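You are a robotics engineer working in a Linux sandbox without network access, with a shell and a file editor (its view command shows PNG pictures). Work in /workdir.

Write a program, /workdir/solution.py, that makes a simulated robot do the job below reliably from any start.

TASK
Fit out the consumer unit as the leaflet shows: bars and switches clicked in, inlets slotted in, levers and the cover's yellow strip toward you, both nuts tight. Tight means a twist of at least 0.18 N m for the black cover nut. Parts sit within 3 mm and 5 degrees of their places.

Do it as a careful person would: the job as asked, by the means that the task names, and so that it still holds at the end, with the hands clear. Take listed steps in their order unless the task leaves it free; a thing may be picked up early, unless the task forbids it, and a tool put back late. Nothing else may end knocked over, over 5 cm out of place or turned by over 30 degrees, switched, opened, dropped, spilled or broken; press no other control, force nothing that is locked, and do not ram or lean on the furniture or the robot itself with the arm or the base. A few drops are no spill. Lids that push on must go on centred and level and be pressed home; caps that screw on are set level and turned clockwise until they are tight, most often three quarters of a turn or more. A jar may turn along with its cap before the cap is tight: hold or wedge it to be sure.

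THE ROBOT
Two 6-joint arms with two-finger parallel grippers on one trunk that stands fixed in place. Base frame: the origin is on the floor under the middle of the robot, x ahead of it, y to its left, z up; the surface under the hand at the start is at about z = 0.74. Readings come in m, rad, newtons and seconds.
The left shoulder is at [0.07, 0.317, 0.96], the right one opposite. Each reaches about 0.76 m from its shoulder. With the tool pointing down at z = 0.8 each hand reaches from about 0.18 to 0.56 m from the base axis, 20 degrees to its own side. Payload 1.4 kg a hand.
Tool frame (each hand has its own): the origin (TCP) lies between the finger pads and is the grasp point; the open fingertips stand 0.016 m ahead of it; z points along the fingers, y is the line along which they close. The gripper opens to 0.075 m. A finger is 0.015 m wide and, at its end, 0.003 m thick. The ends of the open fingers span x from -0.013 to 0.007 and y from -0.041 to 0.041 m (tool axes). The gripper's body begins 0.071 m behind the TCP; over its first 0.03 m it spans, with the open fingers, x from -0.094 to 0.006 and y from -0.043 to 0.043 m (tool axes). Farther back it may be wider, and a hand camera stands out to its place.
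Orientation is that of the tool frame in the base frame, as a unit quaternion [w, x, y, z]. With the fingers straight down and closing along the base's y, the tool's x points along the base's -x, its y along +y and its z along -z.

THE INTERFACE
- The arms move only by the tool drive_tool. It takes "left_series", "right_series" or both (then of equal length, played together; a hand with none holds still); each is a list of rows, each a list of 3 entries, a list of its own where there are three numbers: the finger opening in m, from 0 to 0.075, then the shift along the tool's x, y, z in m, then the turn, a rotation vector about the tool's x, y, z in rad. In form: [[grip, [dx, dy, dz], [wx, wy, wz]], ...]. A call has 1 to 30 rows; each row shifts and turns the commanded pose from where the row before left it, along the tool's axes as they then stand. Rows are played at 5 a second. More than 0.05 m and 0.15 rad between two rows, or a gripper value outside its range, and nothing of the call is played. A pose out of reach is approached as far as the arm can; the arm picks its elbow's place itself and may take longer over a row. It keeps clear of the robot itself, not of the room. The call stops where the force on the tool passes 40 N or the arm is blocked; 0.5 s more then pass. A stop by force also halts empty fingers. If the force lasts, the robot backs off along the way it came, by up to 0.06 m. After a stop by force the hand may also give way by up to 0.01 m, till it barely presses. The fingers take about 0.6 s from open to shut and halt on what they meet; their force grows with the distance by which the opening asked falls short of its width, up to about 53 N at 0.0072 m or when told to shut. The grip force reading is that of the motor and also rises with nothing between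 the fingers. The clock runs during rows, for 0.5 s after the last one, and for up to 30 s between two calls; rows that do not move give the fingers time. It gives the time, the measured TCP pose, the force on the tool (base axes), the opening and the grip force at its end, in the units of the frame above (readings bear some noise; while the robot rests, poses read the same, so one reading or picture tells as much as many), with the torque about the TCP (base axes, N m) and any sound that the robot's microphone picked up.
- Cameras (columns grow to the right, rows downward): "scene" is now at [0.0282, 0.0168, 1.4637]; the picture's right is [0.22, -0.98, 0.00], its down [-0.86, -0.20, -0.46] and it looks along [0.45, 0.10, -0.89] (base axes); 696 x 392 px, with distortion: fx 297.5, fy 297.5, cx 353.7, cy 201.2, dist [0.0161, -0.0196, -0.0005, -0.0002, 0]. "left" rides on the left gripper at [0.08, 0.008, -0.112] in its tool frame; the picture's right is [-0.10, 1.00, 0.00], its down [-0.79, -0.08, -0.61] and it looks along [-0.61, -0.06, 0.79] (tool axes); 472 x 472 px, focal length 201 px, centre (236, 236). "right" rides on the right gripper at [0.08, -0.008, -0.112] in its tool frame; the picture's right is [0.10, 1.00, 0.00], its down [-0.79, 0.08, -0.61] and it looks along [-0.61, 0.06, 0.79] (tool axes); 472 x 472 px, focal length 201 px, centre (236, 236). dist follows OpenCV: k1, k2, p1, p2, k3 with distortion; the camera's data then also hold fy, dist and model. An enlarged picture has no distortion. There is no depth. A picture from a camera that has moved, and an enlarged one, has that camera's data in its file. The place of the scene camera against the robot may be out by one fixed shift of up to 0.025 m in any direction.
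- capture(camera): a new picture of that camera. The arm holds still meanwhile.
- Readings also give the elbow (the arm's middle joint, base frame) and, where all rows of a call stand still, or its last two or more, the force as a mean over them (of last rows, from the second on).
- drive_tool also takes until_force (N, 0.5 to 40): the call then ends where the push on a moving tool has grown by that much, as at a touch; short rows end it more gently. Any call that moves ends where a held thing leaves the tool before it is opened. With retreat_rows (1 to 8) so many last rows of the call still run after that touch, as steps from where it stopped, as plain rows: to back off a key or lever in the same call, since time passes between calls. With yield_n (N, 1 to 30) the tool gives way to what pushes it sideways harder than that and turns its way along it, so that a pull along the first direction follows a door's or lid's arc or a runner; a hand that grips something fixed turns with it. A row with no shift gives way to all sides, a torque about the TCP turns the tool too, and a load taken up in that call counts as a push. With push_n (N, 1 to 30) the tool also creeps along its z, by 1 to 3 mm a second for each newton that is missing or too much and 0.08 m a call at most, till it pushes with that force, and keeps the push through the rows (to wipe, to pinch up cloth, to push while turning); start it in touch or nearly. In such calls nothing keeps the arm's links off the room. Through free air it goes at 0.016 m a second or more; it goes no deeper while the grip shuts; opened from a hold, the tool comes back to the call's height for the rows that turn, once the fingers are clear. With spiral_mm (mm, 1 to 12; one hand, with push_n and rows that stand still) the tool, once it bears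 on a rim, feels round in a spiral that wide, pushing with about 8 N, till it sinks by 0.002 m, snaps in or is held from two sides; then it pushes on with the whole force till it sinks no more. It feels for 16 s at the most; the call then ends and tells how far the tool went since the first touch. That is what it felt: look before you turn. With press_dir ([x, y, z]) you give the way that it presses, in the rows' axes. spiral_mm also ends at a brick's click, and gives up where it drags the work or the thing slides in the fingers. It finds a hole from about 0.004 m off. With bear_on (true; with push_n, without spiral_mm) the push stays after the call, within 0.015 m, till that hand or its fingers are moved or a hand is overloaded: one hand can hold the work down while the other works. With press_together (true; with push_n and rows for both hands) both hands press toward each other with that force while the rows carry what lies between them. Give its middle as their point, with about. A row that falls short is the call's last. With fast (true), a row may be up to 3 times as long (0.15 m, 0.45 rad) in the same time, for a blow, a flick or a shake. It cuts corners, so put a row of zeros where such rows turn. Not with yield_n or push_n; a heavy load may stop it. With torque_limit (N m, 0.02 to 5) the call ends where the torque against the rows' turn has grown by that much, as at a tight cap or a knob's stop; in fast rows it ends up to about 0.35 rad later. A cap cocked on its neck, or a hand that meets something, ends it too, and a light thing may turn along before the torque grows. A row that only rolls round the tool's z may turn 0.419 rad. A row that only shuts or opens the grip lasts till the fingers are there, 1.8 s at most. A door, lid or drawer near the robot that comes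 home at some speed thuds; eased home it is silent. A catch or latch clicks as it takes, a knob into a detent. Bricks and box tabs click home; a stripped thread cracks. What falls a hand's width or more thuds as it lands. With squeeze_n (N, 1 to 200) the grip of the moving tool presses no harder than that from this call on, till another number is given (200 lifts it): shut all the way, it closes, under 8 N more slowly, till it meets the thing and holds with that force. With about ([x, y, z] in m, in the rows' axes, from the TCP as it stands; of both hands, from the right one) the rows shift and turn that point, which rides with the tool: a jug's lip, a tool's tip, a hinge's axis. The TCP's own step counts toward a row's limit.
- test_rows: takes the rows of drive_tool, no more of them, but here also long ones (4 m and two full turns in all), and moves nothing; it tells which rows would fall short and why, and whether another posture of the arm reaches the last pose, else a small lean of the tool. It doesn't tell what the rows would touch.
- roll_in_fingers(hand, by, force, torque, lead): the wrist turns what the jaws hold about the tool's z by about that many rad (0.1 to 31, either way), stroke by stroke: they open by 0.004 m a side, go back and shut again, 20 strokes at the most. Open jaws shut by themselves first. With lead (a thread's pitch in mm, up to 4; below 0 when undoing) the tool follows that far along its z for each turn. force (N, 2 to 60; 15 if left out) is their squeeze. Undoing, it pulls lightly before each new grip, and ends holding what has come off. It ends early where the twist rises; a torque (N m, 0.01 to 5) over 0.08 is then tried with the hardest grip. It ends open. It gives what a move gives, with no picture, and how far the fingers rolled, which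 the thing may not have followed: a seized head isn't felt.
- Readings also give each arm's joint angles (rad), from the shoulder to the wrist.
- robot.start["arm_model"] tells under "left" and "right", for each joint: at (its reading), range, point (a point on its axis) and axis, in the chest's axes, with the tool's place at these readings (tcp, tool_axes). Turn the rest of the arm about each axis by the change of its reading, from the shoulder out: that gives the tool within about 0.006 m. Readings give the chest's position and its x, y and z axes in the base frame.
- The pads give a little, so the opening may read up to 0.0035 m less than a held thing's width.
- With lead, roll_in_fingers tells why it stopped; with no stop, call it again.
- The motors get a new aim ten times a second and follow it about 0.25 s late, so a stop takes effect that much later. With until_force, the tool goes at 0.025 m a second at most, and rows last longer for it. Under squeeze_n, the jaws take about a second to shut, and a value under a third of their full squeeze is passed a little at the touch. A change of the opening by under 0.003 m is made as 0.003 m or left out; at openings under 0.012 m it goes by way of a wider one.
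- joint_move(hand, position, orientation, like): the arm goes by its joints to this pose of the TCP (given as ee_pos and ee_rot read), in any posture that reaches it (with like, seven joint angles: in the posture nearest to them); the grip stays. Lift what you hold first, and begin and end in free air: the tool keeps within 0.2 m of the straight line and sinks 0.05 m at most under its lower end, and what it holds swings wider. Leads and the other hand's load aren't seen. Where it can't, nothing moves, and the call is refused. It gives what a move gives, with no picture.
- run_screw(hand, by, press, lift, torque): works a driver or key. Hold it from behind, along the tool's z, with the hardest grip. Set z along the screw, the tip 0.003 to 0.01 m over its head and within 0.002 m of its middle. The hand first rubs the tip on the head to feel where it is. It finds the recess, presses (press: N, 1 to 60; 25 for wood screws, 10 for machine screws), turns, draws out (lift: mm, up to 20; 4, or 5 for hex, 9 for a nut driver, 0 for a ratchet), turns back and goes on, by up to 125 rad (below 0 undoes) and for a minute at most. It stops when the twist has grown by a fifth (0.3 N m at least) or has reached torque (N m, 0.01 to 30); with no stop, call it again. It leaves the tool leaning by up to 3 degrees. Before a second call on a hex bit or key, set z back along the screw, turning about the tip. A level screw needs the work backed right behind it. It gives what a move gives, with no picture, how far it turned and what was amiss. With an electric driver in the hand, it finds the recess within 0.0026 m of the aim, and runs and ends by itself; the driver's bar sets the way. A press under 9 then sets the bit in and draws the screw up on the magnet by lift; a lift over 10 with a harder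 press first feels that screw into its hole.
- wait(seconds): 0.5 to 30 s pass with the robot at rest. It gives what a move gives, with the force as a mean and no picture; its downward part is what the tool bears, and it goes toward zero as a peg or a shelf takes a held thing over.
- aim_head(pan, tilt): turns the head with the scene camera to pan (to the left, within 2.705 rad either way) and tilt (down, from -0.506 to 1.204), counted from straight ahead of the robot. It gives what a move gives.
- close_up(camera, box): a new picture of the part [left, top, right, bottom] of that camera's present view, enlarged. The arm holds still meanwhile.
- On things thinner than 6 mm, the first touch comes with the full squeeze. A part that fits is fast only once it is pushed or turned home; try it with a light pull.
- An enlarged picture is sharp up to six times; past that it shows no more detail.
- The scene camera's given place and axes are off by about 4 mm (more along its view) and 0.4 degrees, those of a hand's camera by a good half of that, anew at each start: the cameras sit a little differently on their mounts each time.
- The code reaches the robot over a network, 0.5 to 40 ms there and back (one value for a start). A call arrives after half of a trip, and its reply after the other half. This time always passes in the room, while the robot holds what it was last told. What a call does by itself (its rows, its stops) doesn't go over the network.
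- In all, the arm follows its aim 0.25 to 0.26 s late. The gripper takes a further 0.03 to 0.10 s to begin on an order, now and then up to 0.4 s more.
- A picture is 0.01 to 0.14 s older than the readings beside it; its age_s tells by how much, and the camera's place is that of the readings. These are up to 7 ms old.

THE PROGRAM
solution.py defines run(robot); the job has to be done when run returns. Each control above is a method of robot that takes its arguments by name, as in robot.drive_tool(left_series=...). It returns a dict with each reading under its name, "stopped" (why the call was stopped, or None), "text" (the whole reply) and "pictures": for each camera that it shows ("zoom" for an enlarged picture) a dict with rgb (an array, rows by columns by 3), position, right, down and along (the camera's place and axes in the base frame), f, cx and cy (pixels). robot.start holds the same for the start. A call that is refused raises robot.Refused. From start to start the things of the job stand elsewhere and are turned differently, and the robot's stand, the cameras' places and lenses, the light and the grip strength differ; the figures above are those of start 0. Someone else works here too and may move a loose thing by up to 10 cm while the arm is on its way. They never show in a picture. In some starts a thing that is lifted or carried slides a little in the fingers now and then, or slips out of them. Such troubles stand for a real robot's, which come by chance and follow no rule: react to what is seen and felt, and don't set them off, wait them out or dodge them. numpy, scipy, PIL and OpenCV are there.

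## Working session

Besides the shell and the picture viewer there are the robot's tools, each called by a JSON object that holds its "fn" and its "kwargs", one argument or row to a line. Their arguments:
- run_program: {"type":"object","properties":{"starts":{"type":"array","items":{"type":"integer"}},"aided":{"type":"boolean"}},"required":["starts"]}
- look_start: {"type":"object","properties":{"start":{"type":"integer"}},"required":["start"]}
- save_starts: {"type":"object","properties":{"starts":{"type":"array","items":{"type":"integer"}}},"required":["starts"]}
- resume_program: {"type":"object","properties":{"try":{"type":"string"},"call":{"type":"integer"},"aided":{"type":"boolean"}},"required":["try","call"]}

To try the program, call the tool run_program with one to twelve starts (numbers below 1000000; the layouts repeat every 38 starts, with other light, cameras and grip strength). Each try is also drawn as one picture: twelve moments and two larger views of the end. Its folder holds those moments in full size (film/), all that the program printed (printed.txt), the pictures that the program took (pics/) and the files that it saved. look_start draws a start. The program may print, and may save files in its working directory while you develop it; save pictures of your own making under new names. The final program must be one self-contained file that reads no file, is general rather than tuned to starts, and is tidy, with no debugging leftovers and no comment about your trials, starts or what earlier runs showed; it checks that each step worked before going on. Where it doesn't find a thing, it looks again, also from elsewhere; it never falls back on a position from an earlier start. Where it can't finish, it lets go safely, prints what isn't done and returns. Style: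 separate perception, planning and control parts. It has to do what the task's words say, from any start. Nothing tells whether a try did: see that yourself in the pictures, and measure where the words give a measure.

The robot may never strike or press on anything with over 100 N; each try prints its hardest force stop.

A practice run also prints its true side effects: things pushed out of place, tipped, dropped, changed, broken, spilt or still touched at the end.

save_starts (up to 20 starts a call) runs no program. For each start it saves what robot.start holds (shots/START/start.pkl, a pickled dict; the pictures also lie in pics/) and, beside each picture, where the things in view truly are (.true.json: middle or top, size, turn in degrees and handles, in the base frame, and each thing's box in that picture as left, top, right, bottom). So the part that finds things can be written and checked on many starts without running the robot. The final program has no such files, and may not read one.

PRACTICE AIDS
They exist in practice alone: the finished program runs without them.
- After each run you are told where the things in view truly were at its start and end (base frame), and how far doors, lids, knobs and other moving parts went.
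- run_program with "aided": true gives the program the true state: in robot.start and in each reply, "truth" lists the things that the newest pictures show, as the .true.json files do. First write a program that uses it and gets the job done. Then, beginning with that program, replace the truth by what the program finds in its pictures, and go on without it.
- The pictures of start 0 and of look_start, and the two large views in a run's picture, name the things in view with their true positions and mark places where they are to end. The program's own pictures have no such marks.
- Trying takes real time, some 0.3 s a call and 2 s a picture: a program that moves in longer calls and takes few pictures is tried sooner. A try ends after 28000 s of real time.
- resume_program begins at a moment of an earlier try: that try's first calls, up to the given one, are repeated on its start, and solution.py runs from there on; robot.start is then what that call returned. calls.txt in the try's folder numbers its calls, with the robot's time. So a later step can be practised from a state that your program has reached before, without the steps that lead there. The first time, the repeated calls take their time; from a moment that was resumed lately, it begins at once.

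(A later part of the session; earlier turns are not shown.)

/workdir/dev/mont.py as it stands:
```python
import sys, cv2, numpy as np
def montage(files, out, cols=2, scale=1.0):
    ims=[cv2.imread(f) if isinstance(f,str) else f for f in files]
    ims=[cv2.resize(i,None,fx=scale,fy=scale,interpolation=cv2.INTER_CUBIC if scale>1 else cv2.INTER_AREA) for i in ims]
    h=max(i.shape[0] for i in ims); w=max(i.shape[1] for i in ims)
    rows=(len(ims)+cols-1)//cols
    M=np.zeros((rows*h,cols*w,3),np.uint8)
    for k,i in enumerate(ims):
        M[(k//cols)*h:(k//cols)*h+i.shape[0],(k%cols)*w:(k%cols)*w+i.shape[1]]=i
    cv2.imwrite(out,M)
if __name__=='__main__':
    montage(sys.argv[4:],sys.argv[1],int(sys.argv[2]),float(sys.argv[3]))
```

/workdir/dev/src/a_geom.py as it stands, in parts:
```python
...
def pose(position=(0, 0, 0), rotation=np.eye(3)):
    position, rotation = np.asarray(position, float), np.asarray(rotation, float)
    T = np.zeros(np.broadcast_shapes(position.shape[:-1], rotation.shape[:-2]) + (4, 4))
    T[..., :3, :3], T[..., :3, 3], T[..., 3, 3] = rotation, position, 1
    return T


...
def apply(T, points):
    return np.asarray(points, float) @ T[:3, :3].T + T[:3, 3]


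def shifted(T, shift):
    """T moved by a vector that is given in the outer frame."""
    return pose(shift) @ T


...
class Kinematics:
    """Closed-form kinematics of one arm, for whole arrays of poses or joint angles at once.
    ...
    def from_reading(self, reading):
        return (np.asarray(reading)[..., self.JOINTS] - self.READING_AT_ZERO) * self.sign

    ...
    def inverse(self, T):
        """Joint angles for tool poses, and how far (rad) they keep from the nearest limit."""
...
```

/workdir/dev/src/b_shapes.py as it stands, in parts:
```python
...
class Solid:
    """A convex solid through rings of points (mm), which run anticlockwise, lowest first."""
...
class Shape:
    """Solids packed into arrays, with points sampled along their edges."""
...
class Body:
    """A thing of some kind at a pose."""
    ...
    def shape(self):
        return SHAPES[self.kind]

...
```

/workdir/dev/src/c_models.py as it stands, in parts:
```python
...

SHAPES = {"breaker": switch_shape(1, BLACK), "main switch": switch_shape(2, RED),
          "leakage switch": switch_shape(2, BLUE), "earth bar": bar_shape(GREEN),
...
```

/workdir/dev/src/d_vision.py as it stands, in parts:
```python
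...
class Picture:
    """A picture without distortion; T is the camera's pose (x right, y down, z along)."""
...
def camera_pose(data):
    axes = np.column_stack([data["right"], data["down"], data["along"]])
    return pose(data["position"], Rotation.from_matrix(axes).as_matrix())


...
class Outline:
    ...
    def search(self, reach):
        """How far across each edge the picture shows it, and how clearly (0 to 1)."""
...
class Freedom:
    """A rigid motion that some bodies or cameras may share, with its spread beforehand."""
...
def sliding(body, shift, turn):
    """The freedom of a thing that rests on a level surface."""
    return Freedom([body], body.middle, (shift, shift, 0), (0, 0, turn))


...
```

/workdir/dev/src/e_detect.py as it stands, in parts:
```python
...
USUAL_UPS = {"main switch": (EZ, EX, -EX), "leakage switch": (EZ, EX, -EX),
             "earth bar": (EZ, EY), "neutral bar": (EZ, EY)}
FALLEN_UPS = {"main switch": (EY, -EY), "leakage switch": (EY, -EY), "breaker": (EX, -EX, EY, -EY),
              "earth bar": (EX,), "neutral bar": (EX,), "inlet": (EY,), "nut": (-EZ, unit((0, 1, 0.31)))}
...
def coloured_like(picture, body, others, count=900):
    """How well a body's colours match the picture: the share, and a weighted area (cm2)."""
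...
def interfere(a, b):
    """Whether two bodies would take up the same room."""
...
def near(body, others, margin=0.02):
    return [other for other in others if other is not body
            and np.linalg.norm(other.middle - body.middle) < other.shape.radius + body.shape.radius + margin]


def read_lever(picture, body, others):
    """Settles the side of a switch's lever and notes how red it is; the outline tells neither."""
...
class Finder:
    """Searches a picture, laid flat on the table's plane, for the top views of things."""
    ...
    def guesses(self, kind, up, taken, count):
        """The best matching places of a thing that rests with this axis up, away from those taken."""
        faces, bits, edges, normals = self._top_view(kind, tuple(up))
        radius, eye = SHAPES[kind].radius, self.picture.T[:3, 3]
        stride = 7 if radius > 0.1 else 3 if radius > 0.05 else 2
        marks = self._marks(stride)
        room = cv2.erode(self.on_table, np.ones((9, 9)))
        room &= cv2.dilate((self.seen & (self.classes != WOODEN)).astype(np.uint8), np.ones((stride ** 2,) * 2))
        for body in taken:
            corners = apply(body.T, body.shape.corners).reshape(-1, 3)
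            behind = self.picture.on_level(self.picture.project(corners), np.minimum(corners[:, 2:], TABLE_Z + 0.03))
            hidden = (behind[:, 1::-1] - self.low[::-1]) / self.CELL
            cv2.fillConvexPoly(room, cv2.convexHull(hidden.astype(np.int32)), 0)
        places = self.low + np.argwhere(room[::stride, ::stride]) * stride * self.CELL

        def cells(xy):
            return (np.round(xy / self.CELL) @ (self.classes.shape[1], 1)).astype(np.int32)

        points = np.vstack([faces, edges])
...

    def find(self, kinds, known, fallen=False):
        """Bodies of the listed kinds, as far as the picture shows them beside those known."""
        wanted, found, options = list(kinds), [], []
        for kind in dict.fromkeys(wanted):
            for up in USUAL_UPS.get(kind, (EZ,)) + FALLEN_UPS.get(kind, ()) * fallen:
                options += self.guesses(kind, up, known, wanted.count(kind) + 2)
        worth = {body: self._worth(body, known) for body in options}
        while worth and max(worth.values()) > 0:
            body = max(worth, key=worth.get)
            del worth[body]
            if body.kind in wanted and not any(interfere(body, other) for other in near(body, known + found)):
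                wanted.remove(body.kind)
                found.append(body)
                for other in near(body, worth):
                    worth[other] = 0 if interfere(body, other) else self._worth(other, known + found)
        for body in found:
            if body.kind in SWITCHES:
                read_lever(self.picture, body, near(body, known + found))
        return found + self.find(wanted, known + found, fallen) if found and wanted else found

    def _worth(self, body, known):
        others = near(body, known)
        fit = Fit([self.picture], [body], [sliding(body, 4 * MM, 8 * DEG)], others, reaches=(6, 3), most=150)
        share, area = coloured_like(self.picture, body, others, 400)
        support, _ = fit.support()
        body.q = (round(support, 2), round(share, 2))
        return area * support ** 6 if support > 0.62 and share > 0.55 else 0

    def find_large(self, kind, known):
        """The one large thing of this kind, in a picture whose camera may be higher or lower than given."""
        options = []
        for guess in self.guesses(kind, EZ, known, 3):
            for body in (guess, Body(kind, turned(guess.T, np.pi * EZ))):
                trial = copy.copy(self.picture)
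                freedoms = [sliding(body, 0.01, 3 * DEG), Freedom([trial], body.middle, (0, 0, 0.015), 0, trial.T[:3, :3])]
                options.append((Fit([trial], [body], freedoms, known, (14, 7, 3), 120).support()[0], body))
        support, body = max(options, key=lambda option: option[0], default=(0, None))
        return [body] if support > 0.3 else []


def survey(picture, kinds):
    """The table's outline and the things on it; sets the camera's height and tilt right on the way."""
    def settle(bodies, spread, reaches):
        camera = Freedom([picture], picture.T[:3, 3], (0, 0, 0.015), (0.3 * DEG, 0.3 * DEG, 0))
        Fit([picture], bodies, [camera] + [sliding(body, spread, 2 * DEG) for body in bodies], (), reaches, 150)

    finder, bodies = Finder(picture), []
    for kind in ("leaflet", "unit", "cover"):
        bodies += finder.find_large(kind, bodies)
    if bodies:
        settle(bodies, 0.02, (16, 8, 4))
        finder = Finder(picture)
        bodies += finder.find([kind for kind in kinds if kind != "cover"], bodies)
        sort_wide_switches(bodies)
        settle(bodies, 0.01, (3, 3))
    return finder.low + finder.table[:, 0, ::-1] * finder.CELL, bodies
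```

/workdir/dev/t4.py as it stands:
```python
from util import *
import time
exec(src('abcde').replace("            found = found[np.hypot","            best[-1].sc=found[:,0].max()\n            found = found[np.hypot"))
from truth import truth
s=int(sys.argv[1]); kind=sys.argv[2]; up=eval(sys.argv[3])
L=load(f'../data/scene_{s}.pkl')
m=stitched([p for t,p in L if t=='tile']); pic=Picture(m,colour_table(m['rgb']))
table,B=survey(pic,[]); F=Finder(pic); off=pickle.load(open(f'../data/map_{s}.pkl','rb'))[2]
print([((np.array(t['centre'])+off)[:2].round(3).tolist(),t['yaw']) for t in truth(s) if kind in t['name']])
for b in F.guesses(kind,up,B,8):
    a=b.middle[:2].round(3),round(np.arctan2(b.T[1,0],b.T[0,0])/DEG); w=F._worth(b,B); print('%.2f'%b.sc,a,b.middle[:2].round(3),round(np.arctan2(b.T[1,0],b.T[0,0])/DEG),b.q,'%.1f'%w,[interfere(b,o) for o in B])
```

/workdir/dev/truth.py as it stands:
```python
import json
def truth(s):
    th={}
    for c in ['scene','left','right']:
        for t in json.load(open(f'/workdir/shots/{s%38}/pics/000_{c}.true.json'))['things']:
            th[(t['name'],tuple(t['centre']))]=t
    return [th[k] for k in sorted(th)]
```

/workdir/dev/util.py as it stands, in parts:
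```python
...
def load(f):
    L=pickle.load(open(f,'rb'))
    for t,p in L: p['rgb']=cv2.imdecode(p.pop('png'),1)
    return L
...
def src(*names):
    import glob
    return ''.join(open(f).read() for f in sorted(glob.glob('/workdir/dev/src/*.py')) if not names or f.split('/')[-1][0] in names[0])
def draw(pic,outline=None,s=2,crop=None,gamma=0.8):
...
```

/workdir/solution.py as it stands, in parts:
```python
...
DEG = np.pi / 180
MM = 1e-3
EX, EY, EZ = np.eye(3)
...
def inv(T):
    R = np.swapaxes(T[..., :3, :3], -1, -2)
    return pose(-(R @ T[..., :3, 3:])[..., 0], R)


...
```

```bash
cd /workdir/dev; python3 - <<'EOF'
p='src/e_detect.py'; s=open(p).read()
a=s.index("    def find(self"); b=s.index("    def find_large")
s=s[:a]+'''    def find(self, kinds, known, fallen=False):
        """Bodies of the listed kinds, as far as the picture shows them beside those known."""
        wanted, found, options = list(kinds), [], []
        for kind in dict.fromkeys(wanted):
            for up in USUAL_UPS.get(kind, (EZ,)) + FALLEN_UPS.get(kind, ()) * fallen:
                options += self.guesses(kind, up, known, wanted.count(kind) + 3)
        worth = {body: self._worth(body, known, 0.45) for body in options}
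        while worth and max(worth.values()) > 0:
            guess = max(worth, key=worth.get)
            del worth[guess]
            body = self._polished(guess, known + found) if guess.kind in wanted else None
            if body and not any(interfere(body, other) for other in near(body, known + found)):
                wanted.remove(body.kind)
                found.append(body)
                for other in near(body, worth):
                    worth[other] = 0 if interfere(body, other) else self._worth(other, known + found, 0.45)
        for body in found:
            if body.kind in SWITCHES:
                read_lever(self.picture, body, near(body, known + found))
        return found + self.find(wanted, known + found, fallen) if found and wanted else found

    def _polished(self, guess, known):
        """The best fit near a guess; rows of holes and screws also fit one step further on."""
        shifts = [side * 8 * MM * axis for axis in guess.T[:3, :3].T if abs(axis[2]) < 0.1 for side in SIDES]
        options = [guess] + [Body(guess.kind, shifted(guess.T, shift)) for shift in shifts]
        worth = [self._worth(body, known, 0.62) for body in options]
        return options[np.argmax(worth)] if max(worth) > 0 else None

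    def _worth(self, body, known, least):
        others = near(body, known)
        fit = Fit([self.picture], [body], [sliding(body, 4 * MM, 8 * DEG)], others, reaches=(6, 3), most=150)
        share, area = coloured_like(self.picture, body, others, 400)
        support, _ = fit.support()
        body.q = (round(support, 2), round(share, 2))
        return area * support ** 6 if support > least and share > 0.5 else 0

'''+s[b:]
open(p,'w').write(s)
EOF
export OMP_NUM_THREADS=1 OPENBLAS_NUM_THREADS=1; python3 t3.py 0 1 2 3 4 5 6 7 > /tmp/o1 & python3 t3.py 8 9 10 11 12 13 14 >/tmp/o2; wait; cat /tmp/o1 /tmp/o2 | cut -c1-130; python3 t4.py 0 inlet EZ | cut -c1-100| head -7;  python3 -c "
from util import *
montage([cv2.imread(f'/tmp/d0.png')[480:700,800:1000],cv2.resize(cv2.imread(f'/tmp/d13.png')[200:900,1800:2500],(330,330))],'/tmp/a.png',2,2)"
```

```text
0 5.2s off [-15.   0.] med 0.7 bad [('inlet', 202), ('main switch', 1741)] miss ['inlet', 'main switch'] minq [0.81 0.63] leaf 0.7
1 7.2s off [17. -7.] med 0.7 bad [] miss [] minq [0.77 0.66] leaf 0.82 unit [ 0.463 -0.104] -94
2 6.8s off [19. -5.] med 0.6 bad [] miss [] minq [0.78 0.74] leaf 0.90 unit [ 0.516 -0.035] -98
3 6.3s off [-16.  -6.] med 1.4 bad [] miss [] minq [0.78 0.71] leaf 0.85 unit [ 0.536 -0.027] -84
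4 7.3s off [-19.  -0.] med 0.9 bad [] miss [] minq [0.8  0.74] leaf 0.86 unit [0.54 0.02] -85
5 5.8s off [-12.  18.] med 1.5 bad [] miss [] minq [0.78 0.77] leaf 0.85 unit [ 0.492 -0.097] -90
6 5.8s off [ 16. -10.] med 1.1 bad [] miss [] minq [0.7  0.69] leaf 0.69 unit [ 0.436 -0.092] -87
7 4.5s off [-13.   2.] med 0.6 bad [] miss [] minq [0.74 0.75] leaf 0.92 unit [0.535 0.002] -76
8 4.8s off [-11.  11.] med 0.9 bad [] miss [] minq [0.78 0.7 ] leaf 0.75 unit [ 0.464 -0.155] -104
9 6.0s off [-6.  8.] med 0.6 bad [] miss [] minq [0.82 0.76] leaf 0.84 unit [0.493 0.012] -80
10 6.6s off [-18.   1.] med 1.1 bad [] miss [] minq [0.82 0.64] leaf 0.87 unit [ 0.49  -0.068] -97
11 6.4s off [10. 22.] med 1.8 bad [('cover', 4)] miss [] minq [0.78 0.64] leaf 0.82 unit [ 0.485 -0.106] -102
12 6.8s off [ -2. -18.] med 1.6 bad [('cover', 5)] miss [] minq [0.81 0.72] leaf 0.84 unit [ 0.489 -0.053] -101
13 6.8s off [-16.  -9.] med 0.6 bad [('cover', 7)] miss [] minq [0.7  0.62] leaf 0.73 unit [ 0.41  -0.073] -91
14 7.1s off [-17.   2.] med 0.6 bad [] miss [] minq [0.78 0.67] leaf 0.77 unit [ 0.436 -0.056] -98
[([0.243, 0.074], -127.0), ([0.29, 0.14], -113.0), ([0.41, 0.303], 15.0), ([0.491, -0.029], -53.0)]Traceback (most recent call last):
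  File "/workdir/dev/t4.py", line 11, in <module>
    a=b.middle[:2].round(3),round(np.arctan2(b.T[1,0],b.T[0,0])/DEG); w=F._worth(b,B); print('%.2f'%b.sc,a,b.middle[:2].round(3),round(np.arctan2(b.T[1,0],b.T[0,0])/DEG),b.q,'%.1f'%w,[interfere(b,o) for o in B])
                                                                        ~~~~~~~~^^^^^
TypeError: Finder._worth() missing 1 required positional argument: 'least'
```

View /tmp/a.png

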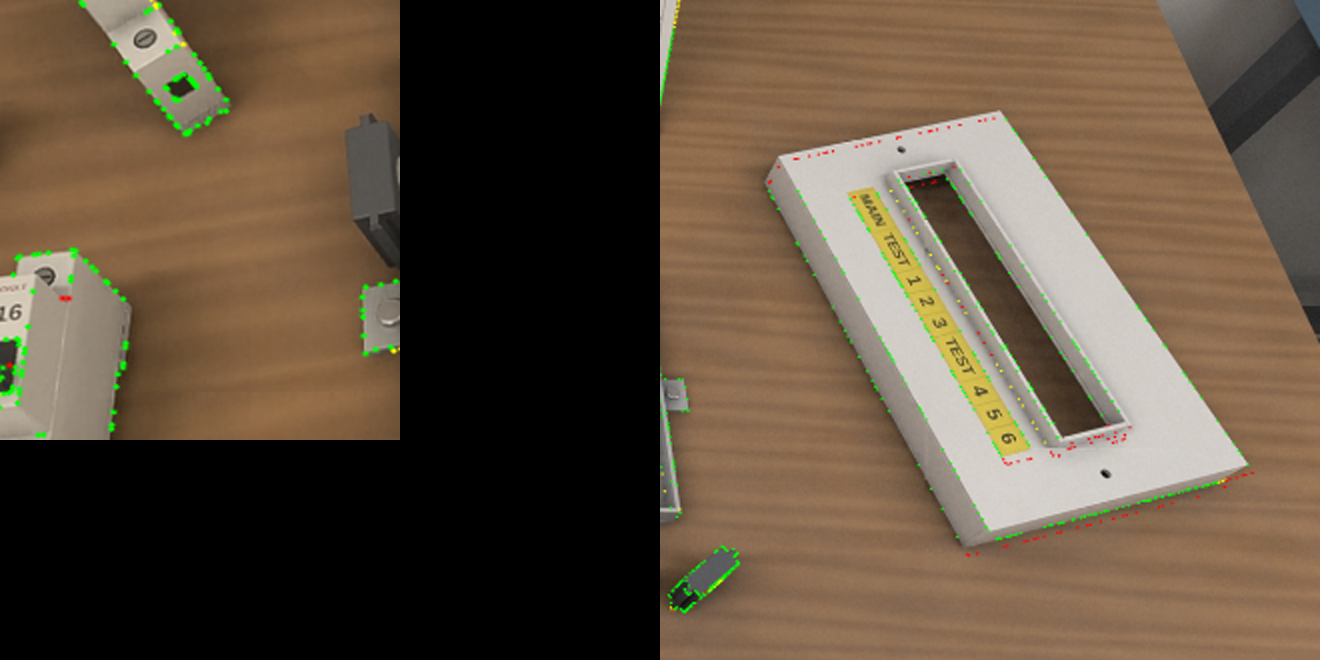

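```bash
cd /workdir/dev; python3 - <<'EOF'
p='src/e_detect.py'; s=open(p).read()
s=s.replace("corners = apply(body.T, body.shape.corners).reshape(-1, 3)\n","corners = apply(body.T, 0.88 * body.shape.corners.reshape(-1, 3) + 0.12 * body.shape.middle)\n")
s=s.replace("        finder = Finder(picture)\n        bodies +=","        finder = Finder(picture)\n        bodies = [finder.polished(body, []) or body for body in bodies]\n        bodies +=").replace("_polished","polished")
open(p,'w').write(s)
p='src/c_models.py'; s=open(p).read()
s=s.replace('''SHAPES = {''','''FP = dict(x0=6.5, x1=6.5, b0=-5, b1=-31, b2=-55, i0=0, i1=1.3, i2=2.5, t0=2.5, t1=8.3, t2=20, z=16)


def finger_shape(side, p=FP):
    """A finger in the tool's axes, with its pad at y = 0."""
    levels = [(-34, p["b2"], p["x1"], p["i2"], p["t2"]), (-10, p["b1"], (p["x0"] + p["x1"]) / 2, p["i1"], p["t1"]), (p["z"], p["b0"], p["x0"], p["i0"], p["t0"])]
    rings = [[(back, side * inner, z), (flat, side * inner, z), (flat, side * outer, z), (back, side * (inner + 2), z)][::side]
             for z, back, flat, inner, outer in levels]
    return Shape([Solid(rings[:2], BLACK), Solid(rings[1:], BLACK)], MM)


SHAPES = {"finger +": finger_shape(1), "finger -": finger_shape(-1),
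          ''')
open(p,'w').write(s)
EOF
cat > f1.py <<'EOF'
from util import *
exec(src('abcde'))
S=[]
for s in range(3,15):
    for t,p in load(f'../data/scene_{s}.pkl'):
        if isinstance(t,dict): S.append((t['h'],t['g'],p,inv(t['T'])@camera_pose(p)))
for s in (0,76):
    L=load(f'../data/ctl_{s}.pkl')
    for t,p in L[45:60:5]: S.append(('left',t['g'],p,inv(t['T'])@camera_pose(p)))
for h,g,p,C in S[:8]: print(h,g,p['f'],C[:3,3],C[:3,2])
def fitall(P,show=False,sub=S):
    SHAPES['finger +'],SHAPES['finger -']=finger_shape(1,P),finger_shape(-1,P); out=[];ims=[]
    for h,g,p,C in sub:
        pic=Picture(p,None,p.get('last',C)); B=[Body('finger +',pose(EY*g/2)),Body('finger -',pose(-EY*g/2))]
        f=Fit([pic],B,[Freedom([pic],C[:3,3],3*MM,0)],reaches=(3,) if 'last' in p else (12,6,3,3),most=400); p['last']=pic.T
        off,cl=f.outlines[0].search(3)
        out.append(np.r_[(pic.T[:3,3]-C[:3,3])/MM,f.support()[0],np.mean(cl*np.exp(-.5*(off/.5)**2))])
        if show: ims.append(draw(pic,f.outlines[0],3,(90,280,400,472)))
    if show: montage(ims[-4:],'/tmp/a.png',2)
    return np.array(out)
if __name__=='__main__':
    o=fitall(FP,True); print(o[:24].mean(0),o[:24].std(0)); print(o[24:])
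EOF
python3 f1.py
```

```text
left 0.075 201.0 [ 0.0797  0.0075 -0.1121] [-0.6079 -0.0599  0.7918]
right 0.075 201.0 [ 0.0777 -0.0067 -0.112 ] [-0.6071  0.0601  0.7924]
left 0.0751 201.0 [ 0.0798  0.0075 -0.1119] [-0.6095 -0.0614  0.7904]
right 0.0751 201.0 [ 0.0779 -0.0063 -0.1124] [-0.6082  0.058   0.7917]
left 0.0749 201.0 [ 0.0795  0.0076 -0.1119] [-0.6108 -0.0622  0.7894]
right 0.0749 201.0 [ 0.0778 -0.0067 -0.1121] [-0.6098  0.0588  0.7904]
left 0.075 201.0 [ 0.0794  0.0072 -0.1123] [-0.6092 -0.058   0.7909]
right 0.075 201.0 [ 0.0783 -0.0068 -0.112 ] [-0.6091  0.0595  0.7909]
[ 1.7569 -0.193   1.052   0.4881  0.289 ] [1.6814 1.4325 1.9363 0.0291 0.026 ]
[[-3.4591 -0.7802  6.2421  0.5345  0.3191]
 [-3.0143 -0.6571  6.3537  0.5199  0.3224]
 [-3.1222 -0.9658  6.0198  0.5147  0.3246]
 [-1.205  -1.4001 -0.541   0.5297  0.3269]
 [-0.9818 -1.2168 -0.4648  0.5438  0.3509]
 [-1.3323 -0.9189 -0.7214  0.5156  0.3341]]
```

View /tmp/a.png

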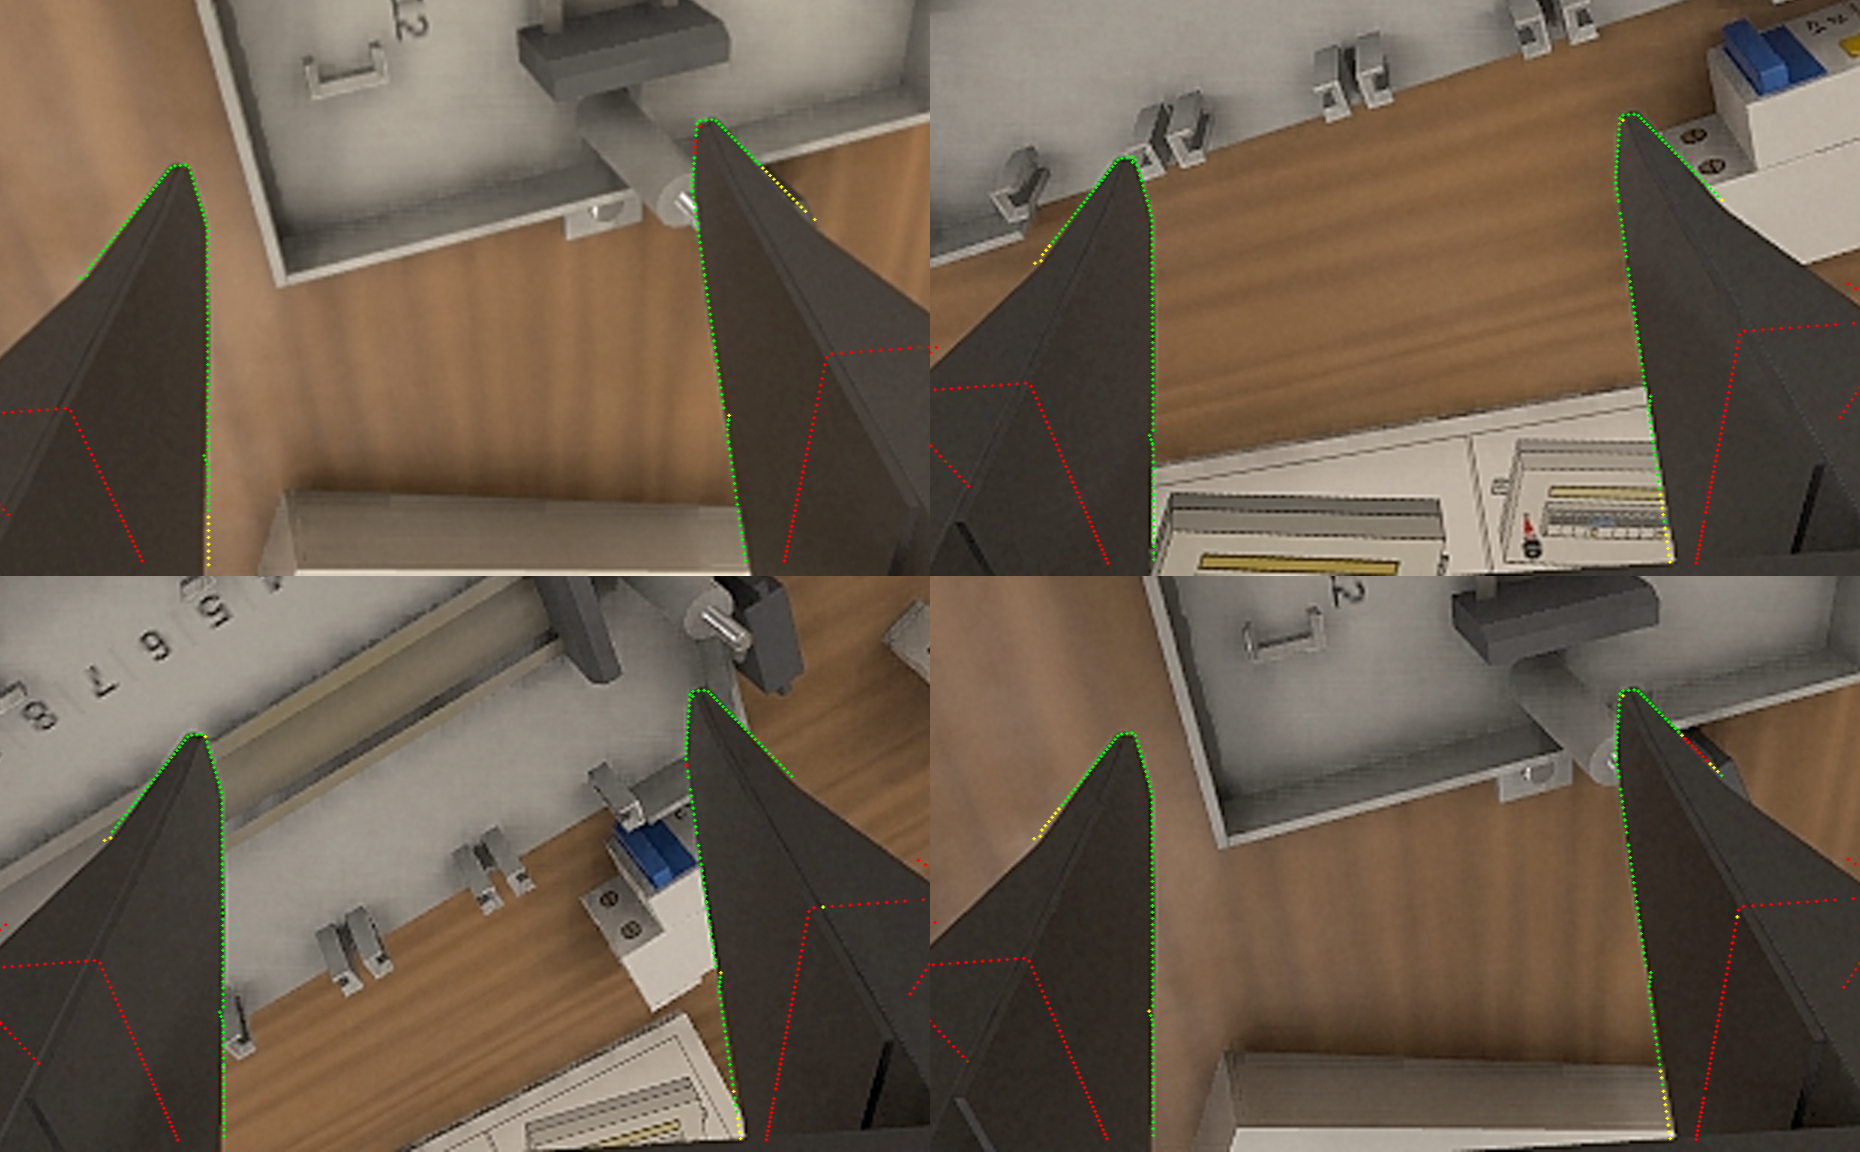

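```bash
cd /workdir/dev; cat > an6.py <<'EOF'
from util import *
exec(src('a'))
np.set_printoptions(precision=0,suppress=True,linewidth=200,floatmode='fixed',sign=' ')
d=pickle.load(open('/workdir/shots/0/start.pkl','rb')); K=Kinematics('left',d['arm_model']['left'],np.array(d['chest position']))
print(K.low/DEG,K.high/DEG,K.root*1e3)
E=pickle.load(open(f'../data/ctlfit_76.pkl','rb'))[:43]
f=lambda v:' '.join('%5.1f'%x for x in v*1e3)
q0=K.from_reading(E[0]['q']); t0=K.inverse(E[0]['true']@inv(inv(E[0]['T'])@E[0]['true']))[0]; X=inv(E[0]['T'])@E[0]['true']
for e in E[::1]:
    q=K.from_reading(e['q']); qc=K.inverse(e['cmd'])[0]; qt=K.inverse(e['true']@inv(X))[0]
    print(e['tag'][0],'read',' '.join('%3d'%round(x) for x in (q-q0)*1e3),'| dq',' '.join('%3d'%round(x) for x in (qc-q)*1e3),'| t-r',f(qt-t0-q+q0))
EOF
python3 an6.py
```

```text
[-173.  -88.  -88.  -88.  -88. -118.] [ 148.  118.   85.   88.   88.  118.] [  60.  300.  960.]
z read   0   0   0   0   0   0 | dq  -1  10 -11 -12  -7   8 | t-r   0.0   0.0   0.0   0.0   0.0   0.0
x read   0   3 -11   0   0   0 | dq   1  14 -11  -7  -7   9 | t-r  -0.4   2.2  -0.9   0.4   0.8   0.4
x read   1  12 -25   2   0   5 | dq   1  11  -8  -4  -7   5 | t-r  -1.6   1.7  -1.5   0.4   1.4  -3.8
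x read   1  21 -40   4   0   5 | dq   2   9  -5  -1  -7   6 | t-r  -1.1  -0.6   1.2  -2.8  -0.2  -0.8
x read   3  22 -46   4   0   5 | dq   1  14 -11   4  -7   8 | t-r  -3.2   3.7  -3.1   2.4   0.5  -0.3
x read   3  29 -56   6   0   7 | dq   2  14 -12   7  -7   7 | t-r  -3.2   2.0  -3.2   0.8   1.1  -0.7
x read   3  38 -72  11   0   7 | dq   3  11  -8   8  -7   8 | t-r  -3.5   2.5  -3.2   1.2   1.3  -1.6
x read   3  38 -72  11   0   7 | dq   2   5   4   2  -7   7 | t-r  -3.5   0.6   0.0  -1.6   1.6  -2.1
x read   1  35 -61   7   0   7 | dq   3   1   4   1  -7   6 | t-r  -1.4   1.6  -0.2  -0.8   1.1  -0.0
x read   1  35 -58   7   0   7 | dq   2  -5  13  -4  -7   4 | t-r  -1.0   4.5  -5.8   3.3   0.6   1.3
x read   0  33 -42   6   0   7 | dq   2 -10   9  -8  -7   3 | t-r  -1.1   3.6  -2.6   0.5   0.9  -0.1
x read   1  33 -35   6   0   7 | dq   0 -16  13 -13  -7   2 | t-r  -0.6   8.0  -8.8   3.7   0.1   0.6
x read   0  33 -25   2   0   7 | dq  -1 -23  14 -14  -7   1 | t-r  -0.6   5.8  -7.2   4.6   1.2   0.3
x read   0  26 -12  -3   0   7 | dq  -2 -22  12 -14  -7   0 | t-r  -0.2   5.7  -6.0   2.9   1.5  -0.5
x read   0  17   5 -12   0   7 | dq  -3 -19   6 -10  -7  -1 | t-r  -0.8   6.2  -7.3   4.7   1.3  -1.0
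y read   1  17   3 -12   0   8 | dq  -1 -21  12 -11  -7   1 | t-r  -0.9   6.6  -5.0   3.7   1.1  -0.3
y read   3  15   7 -13   0   8 | dq   0 -22  12 -12  -7   4 | t-r  -3.0   6.5  -9.6   5.4  -0.3   0.4
y read   5  12  14 -15   0   8 | dq   1 -21   9 -12  -7   7 | t-r  -5.4   4.5  -2.6  -1.3   0.9  -2.1
y read   5   8  19 -17   0  10 | dq   4 -19   8 -12  -7   8 | t-r  -5.0   4.4  -3.7   0.8   1.4  -0.8
y read   7   7  22 -19   0  14 | dq   6 -21   9 -11  -7   7 | t-r  -5.9   5.4  -5.1   0.9   1.6  -1.5
y read   8   1  31 -22   0  15 | dq   8 -17   4 -10  -7   9 | t-r  -4.2   5.8  -4.9   0.8   1.5   0.2
y read   8   3  29 -22   0  15 | dq   5 -17   2  -8  -7   6 | t-r  -4.2   4.6  -4.1   2.2   1.3  -0.1
y read   8   3  29 -22   0  15 | dq   1 -14  -2  -7  -7   3 | t-r  -4.3   2.5  -0.7  -1.1   1.5  -0.3
y read   5   3  29 -22   0  15 | dq   1 -12  -6  -5  -7   0 | t-r  -1.8   4.5  -4.2   2.5   1.6  -1.0
y read   5   3  26 -20   0  15 | dq  -2 -10  -7  -5  -7  -3 | t-r  -1.1   3.2  -1.1  -1.3   0.0   0.8
y read   3   3  28 -20   0  15 | dq  -3  -7 -13  -3  -7  -6 | t-r   1.2   2.5  -1.9  -1.2  -0.3  -0.1
y read   3   3  26 -20   0  14 | dq  -6  -5 -15  -2  -7  -8 | t-r   0.8   2.5   0.2  -1.8  -0.2   0.6
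y read   1   3  21 -20   0  10 | dq  -7  -3 -14   0  -7  -7 | t-r   0.1   5.1  -3.8   1.0   0.4   1.7
y read  -2   3  15 -20   0   7 | dq  -7   0 -12   2  -7  -7 | t-r  -0.7   2.8  -0.4  -0.8   0.6   0.9
z read  -4   3  15 -20   0   7 | dq  -5  -2 -16   7  -7  -7 | t-r   1.2   2.8  -0.3  -0.8   0.3   0.7
z read  -4   3   5 -15   0   7 | dq  -5  -3  -9   7  -7  -7 | t-r   1.9   5.8  -5.3   0.2  -0.7   1.6
z read  -4   5   3 -12   0   7 | dq  -5  -7 -11   9  -7  -7 | t-r   1.9   4.6  -7.3   1.7  -0.6   1.4
z read  -6   5  -7  -7   0   5 | dq  -3  -8  -5   9  -7  -5 | t-r   1.5   3.1  -1.7   0.3  -0.3   1.6
z read  -6   5  -7   0   0   5 | dq  -3  -9  -8   7  -7  -5 | t-r   0.8   3.9  -5.5   0.3   0.6   0.5
z read  -6   5 -11   4   0   5 | dq  -3 -10  -8   8  -7  -5 | t-r   0.5   2.5  -1.0  -0.9   0.6   0.2
z read  -6   3  -9   4   0   5 | dq  -3  -7  -6   3  -7  -5 | t-r   0.4   3.4  -1.9  -2.1   0.9   0.0
z read  -6   5  -9   2   0   5 | dq  -3  -8  -3   0  -7  -5 | t-r   0.6   1.7  -2.1   0.3   0.9   0.3
z read  -6   5 -11   2   0   5 | dq  -3  -7   3  -5  -7  -5 | t-r   0.4   1.9  -0.2   0.1   0.9   0.1
z read  -6   5 -11   2   0   5 | dq  -3  -5   7 -10  -7  -5 | t-r   0.4   2.1  -0.9   0.9   0.8   0.2
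z read  -6   5  -9   2   0   5 | dq  -3  -4   8 -15  -7  -5 | t-r   0.4   2.7  -3.8   1.1   1.0   0.1
z read  -6   5  -7  -7   0   3 | dq  -3  -2  10 -11  -7  -3 | t-r  -0.2   2.3  -4.9   2.9   1.5   1.6
z read  -6   5  -7 -10   0   3 | dq  -3  -1  13 -13  -7  -3 | t-r  -0.2   1.8  -4.4   1.5  -0.1   2.1
z read  -7   5  -7 -12   0   3 | dq  -2   1  17 -16  -7  -3 | t-r   0.6   2.8  -6.0   2.8   0.2   1.9
```

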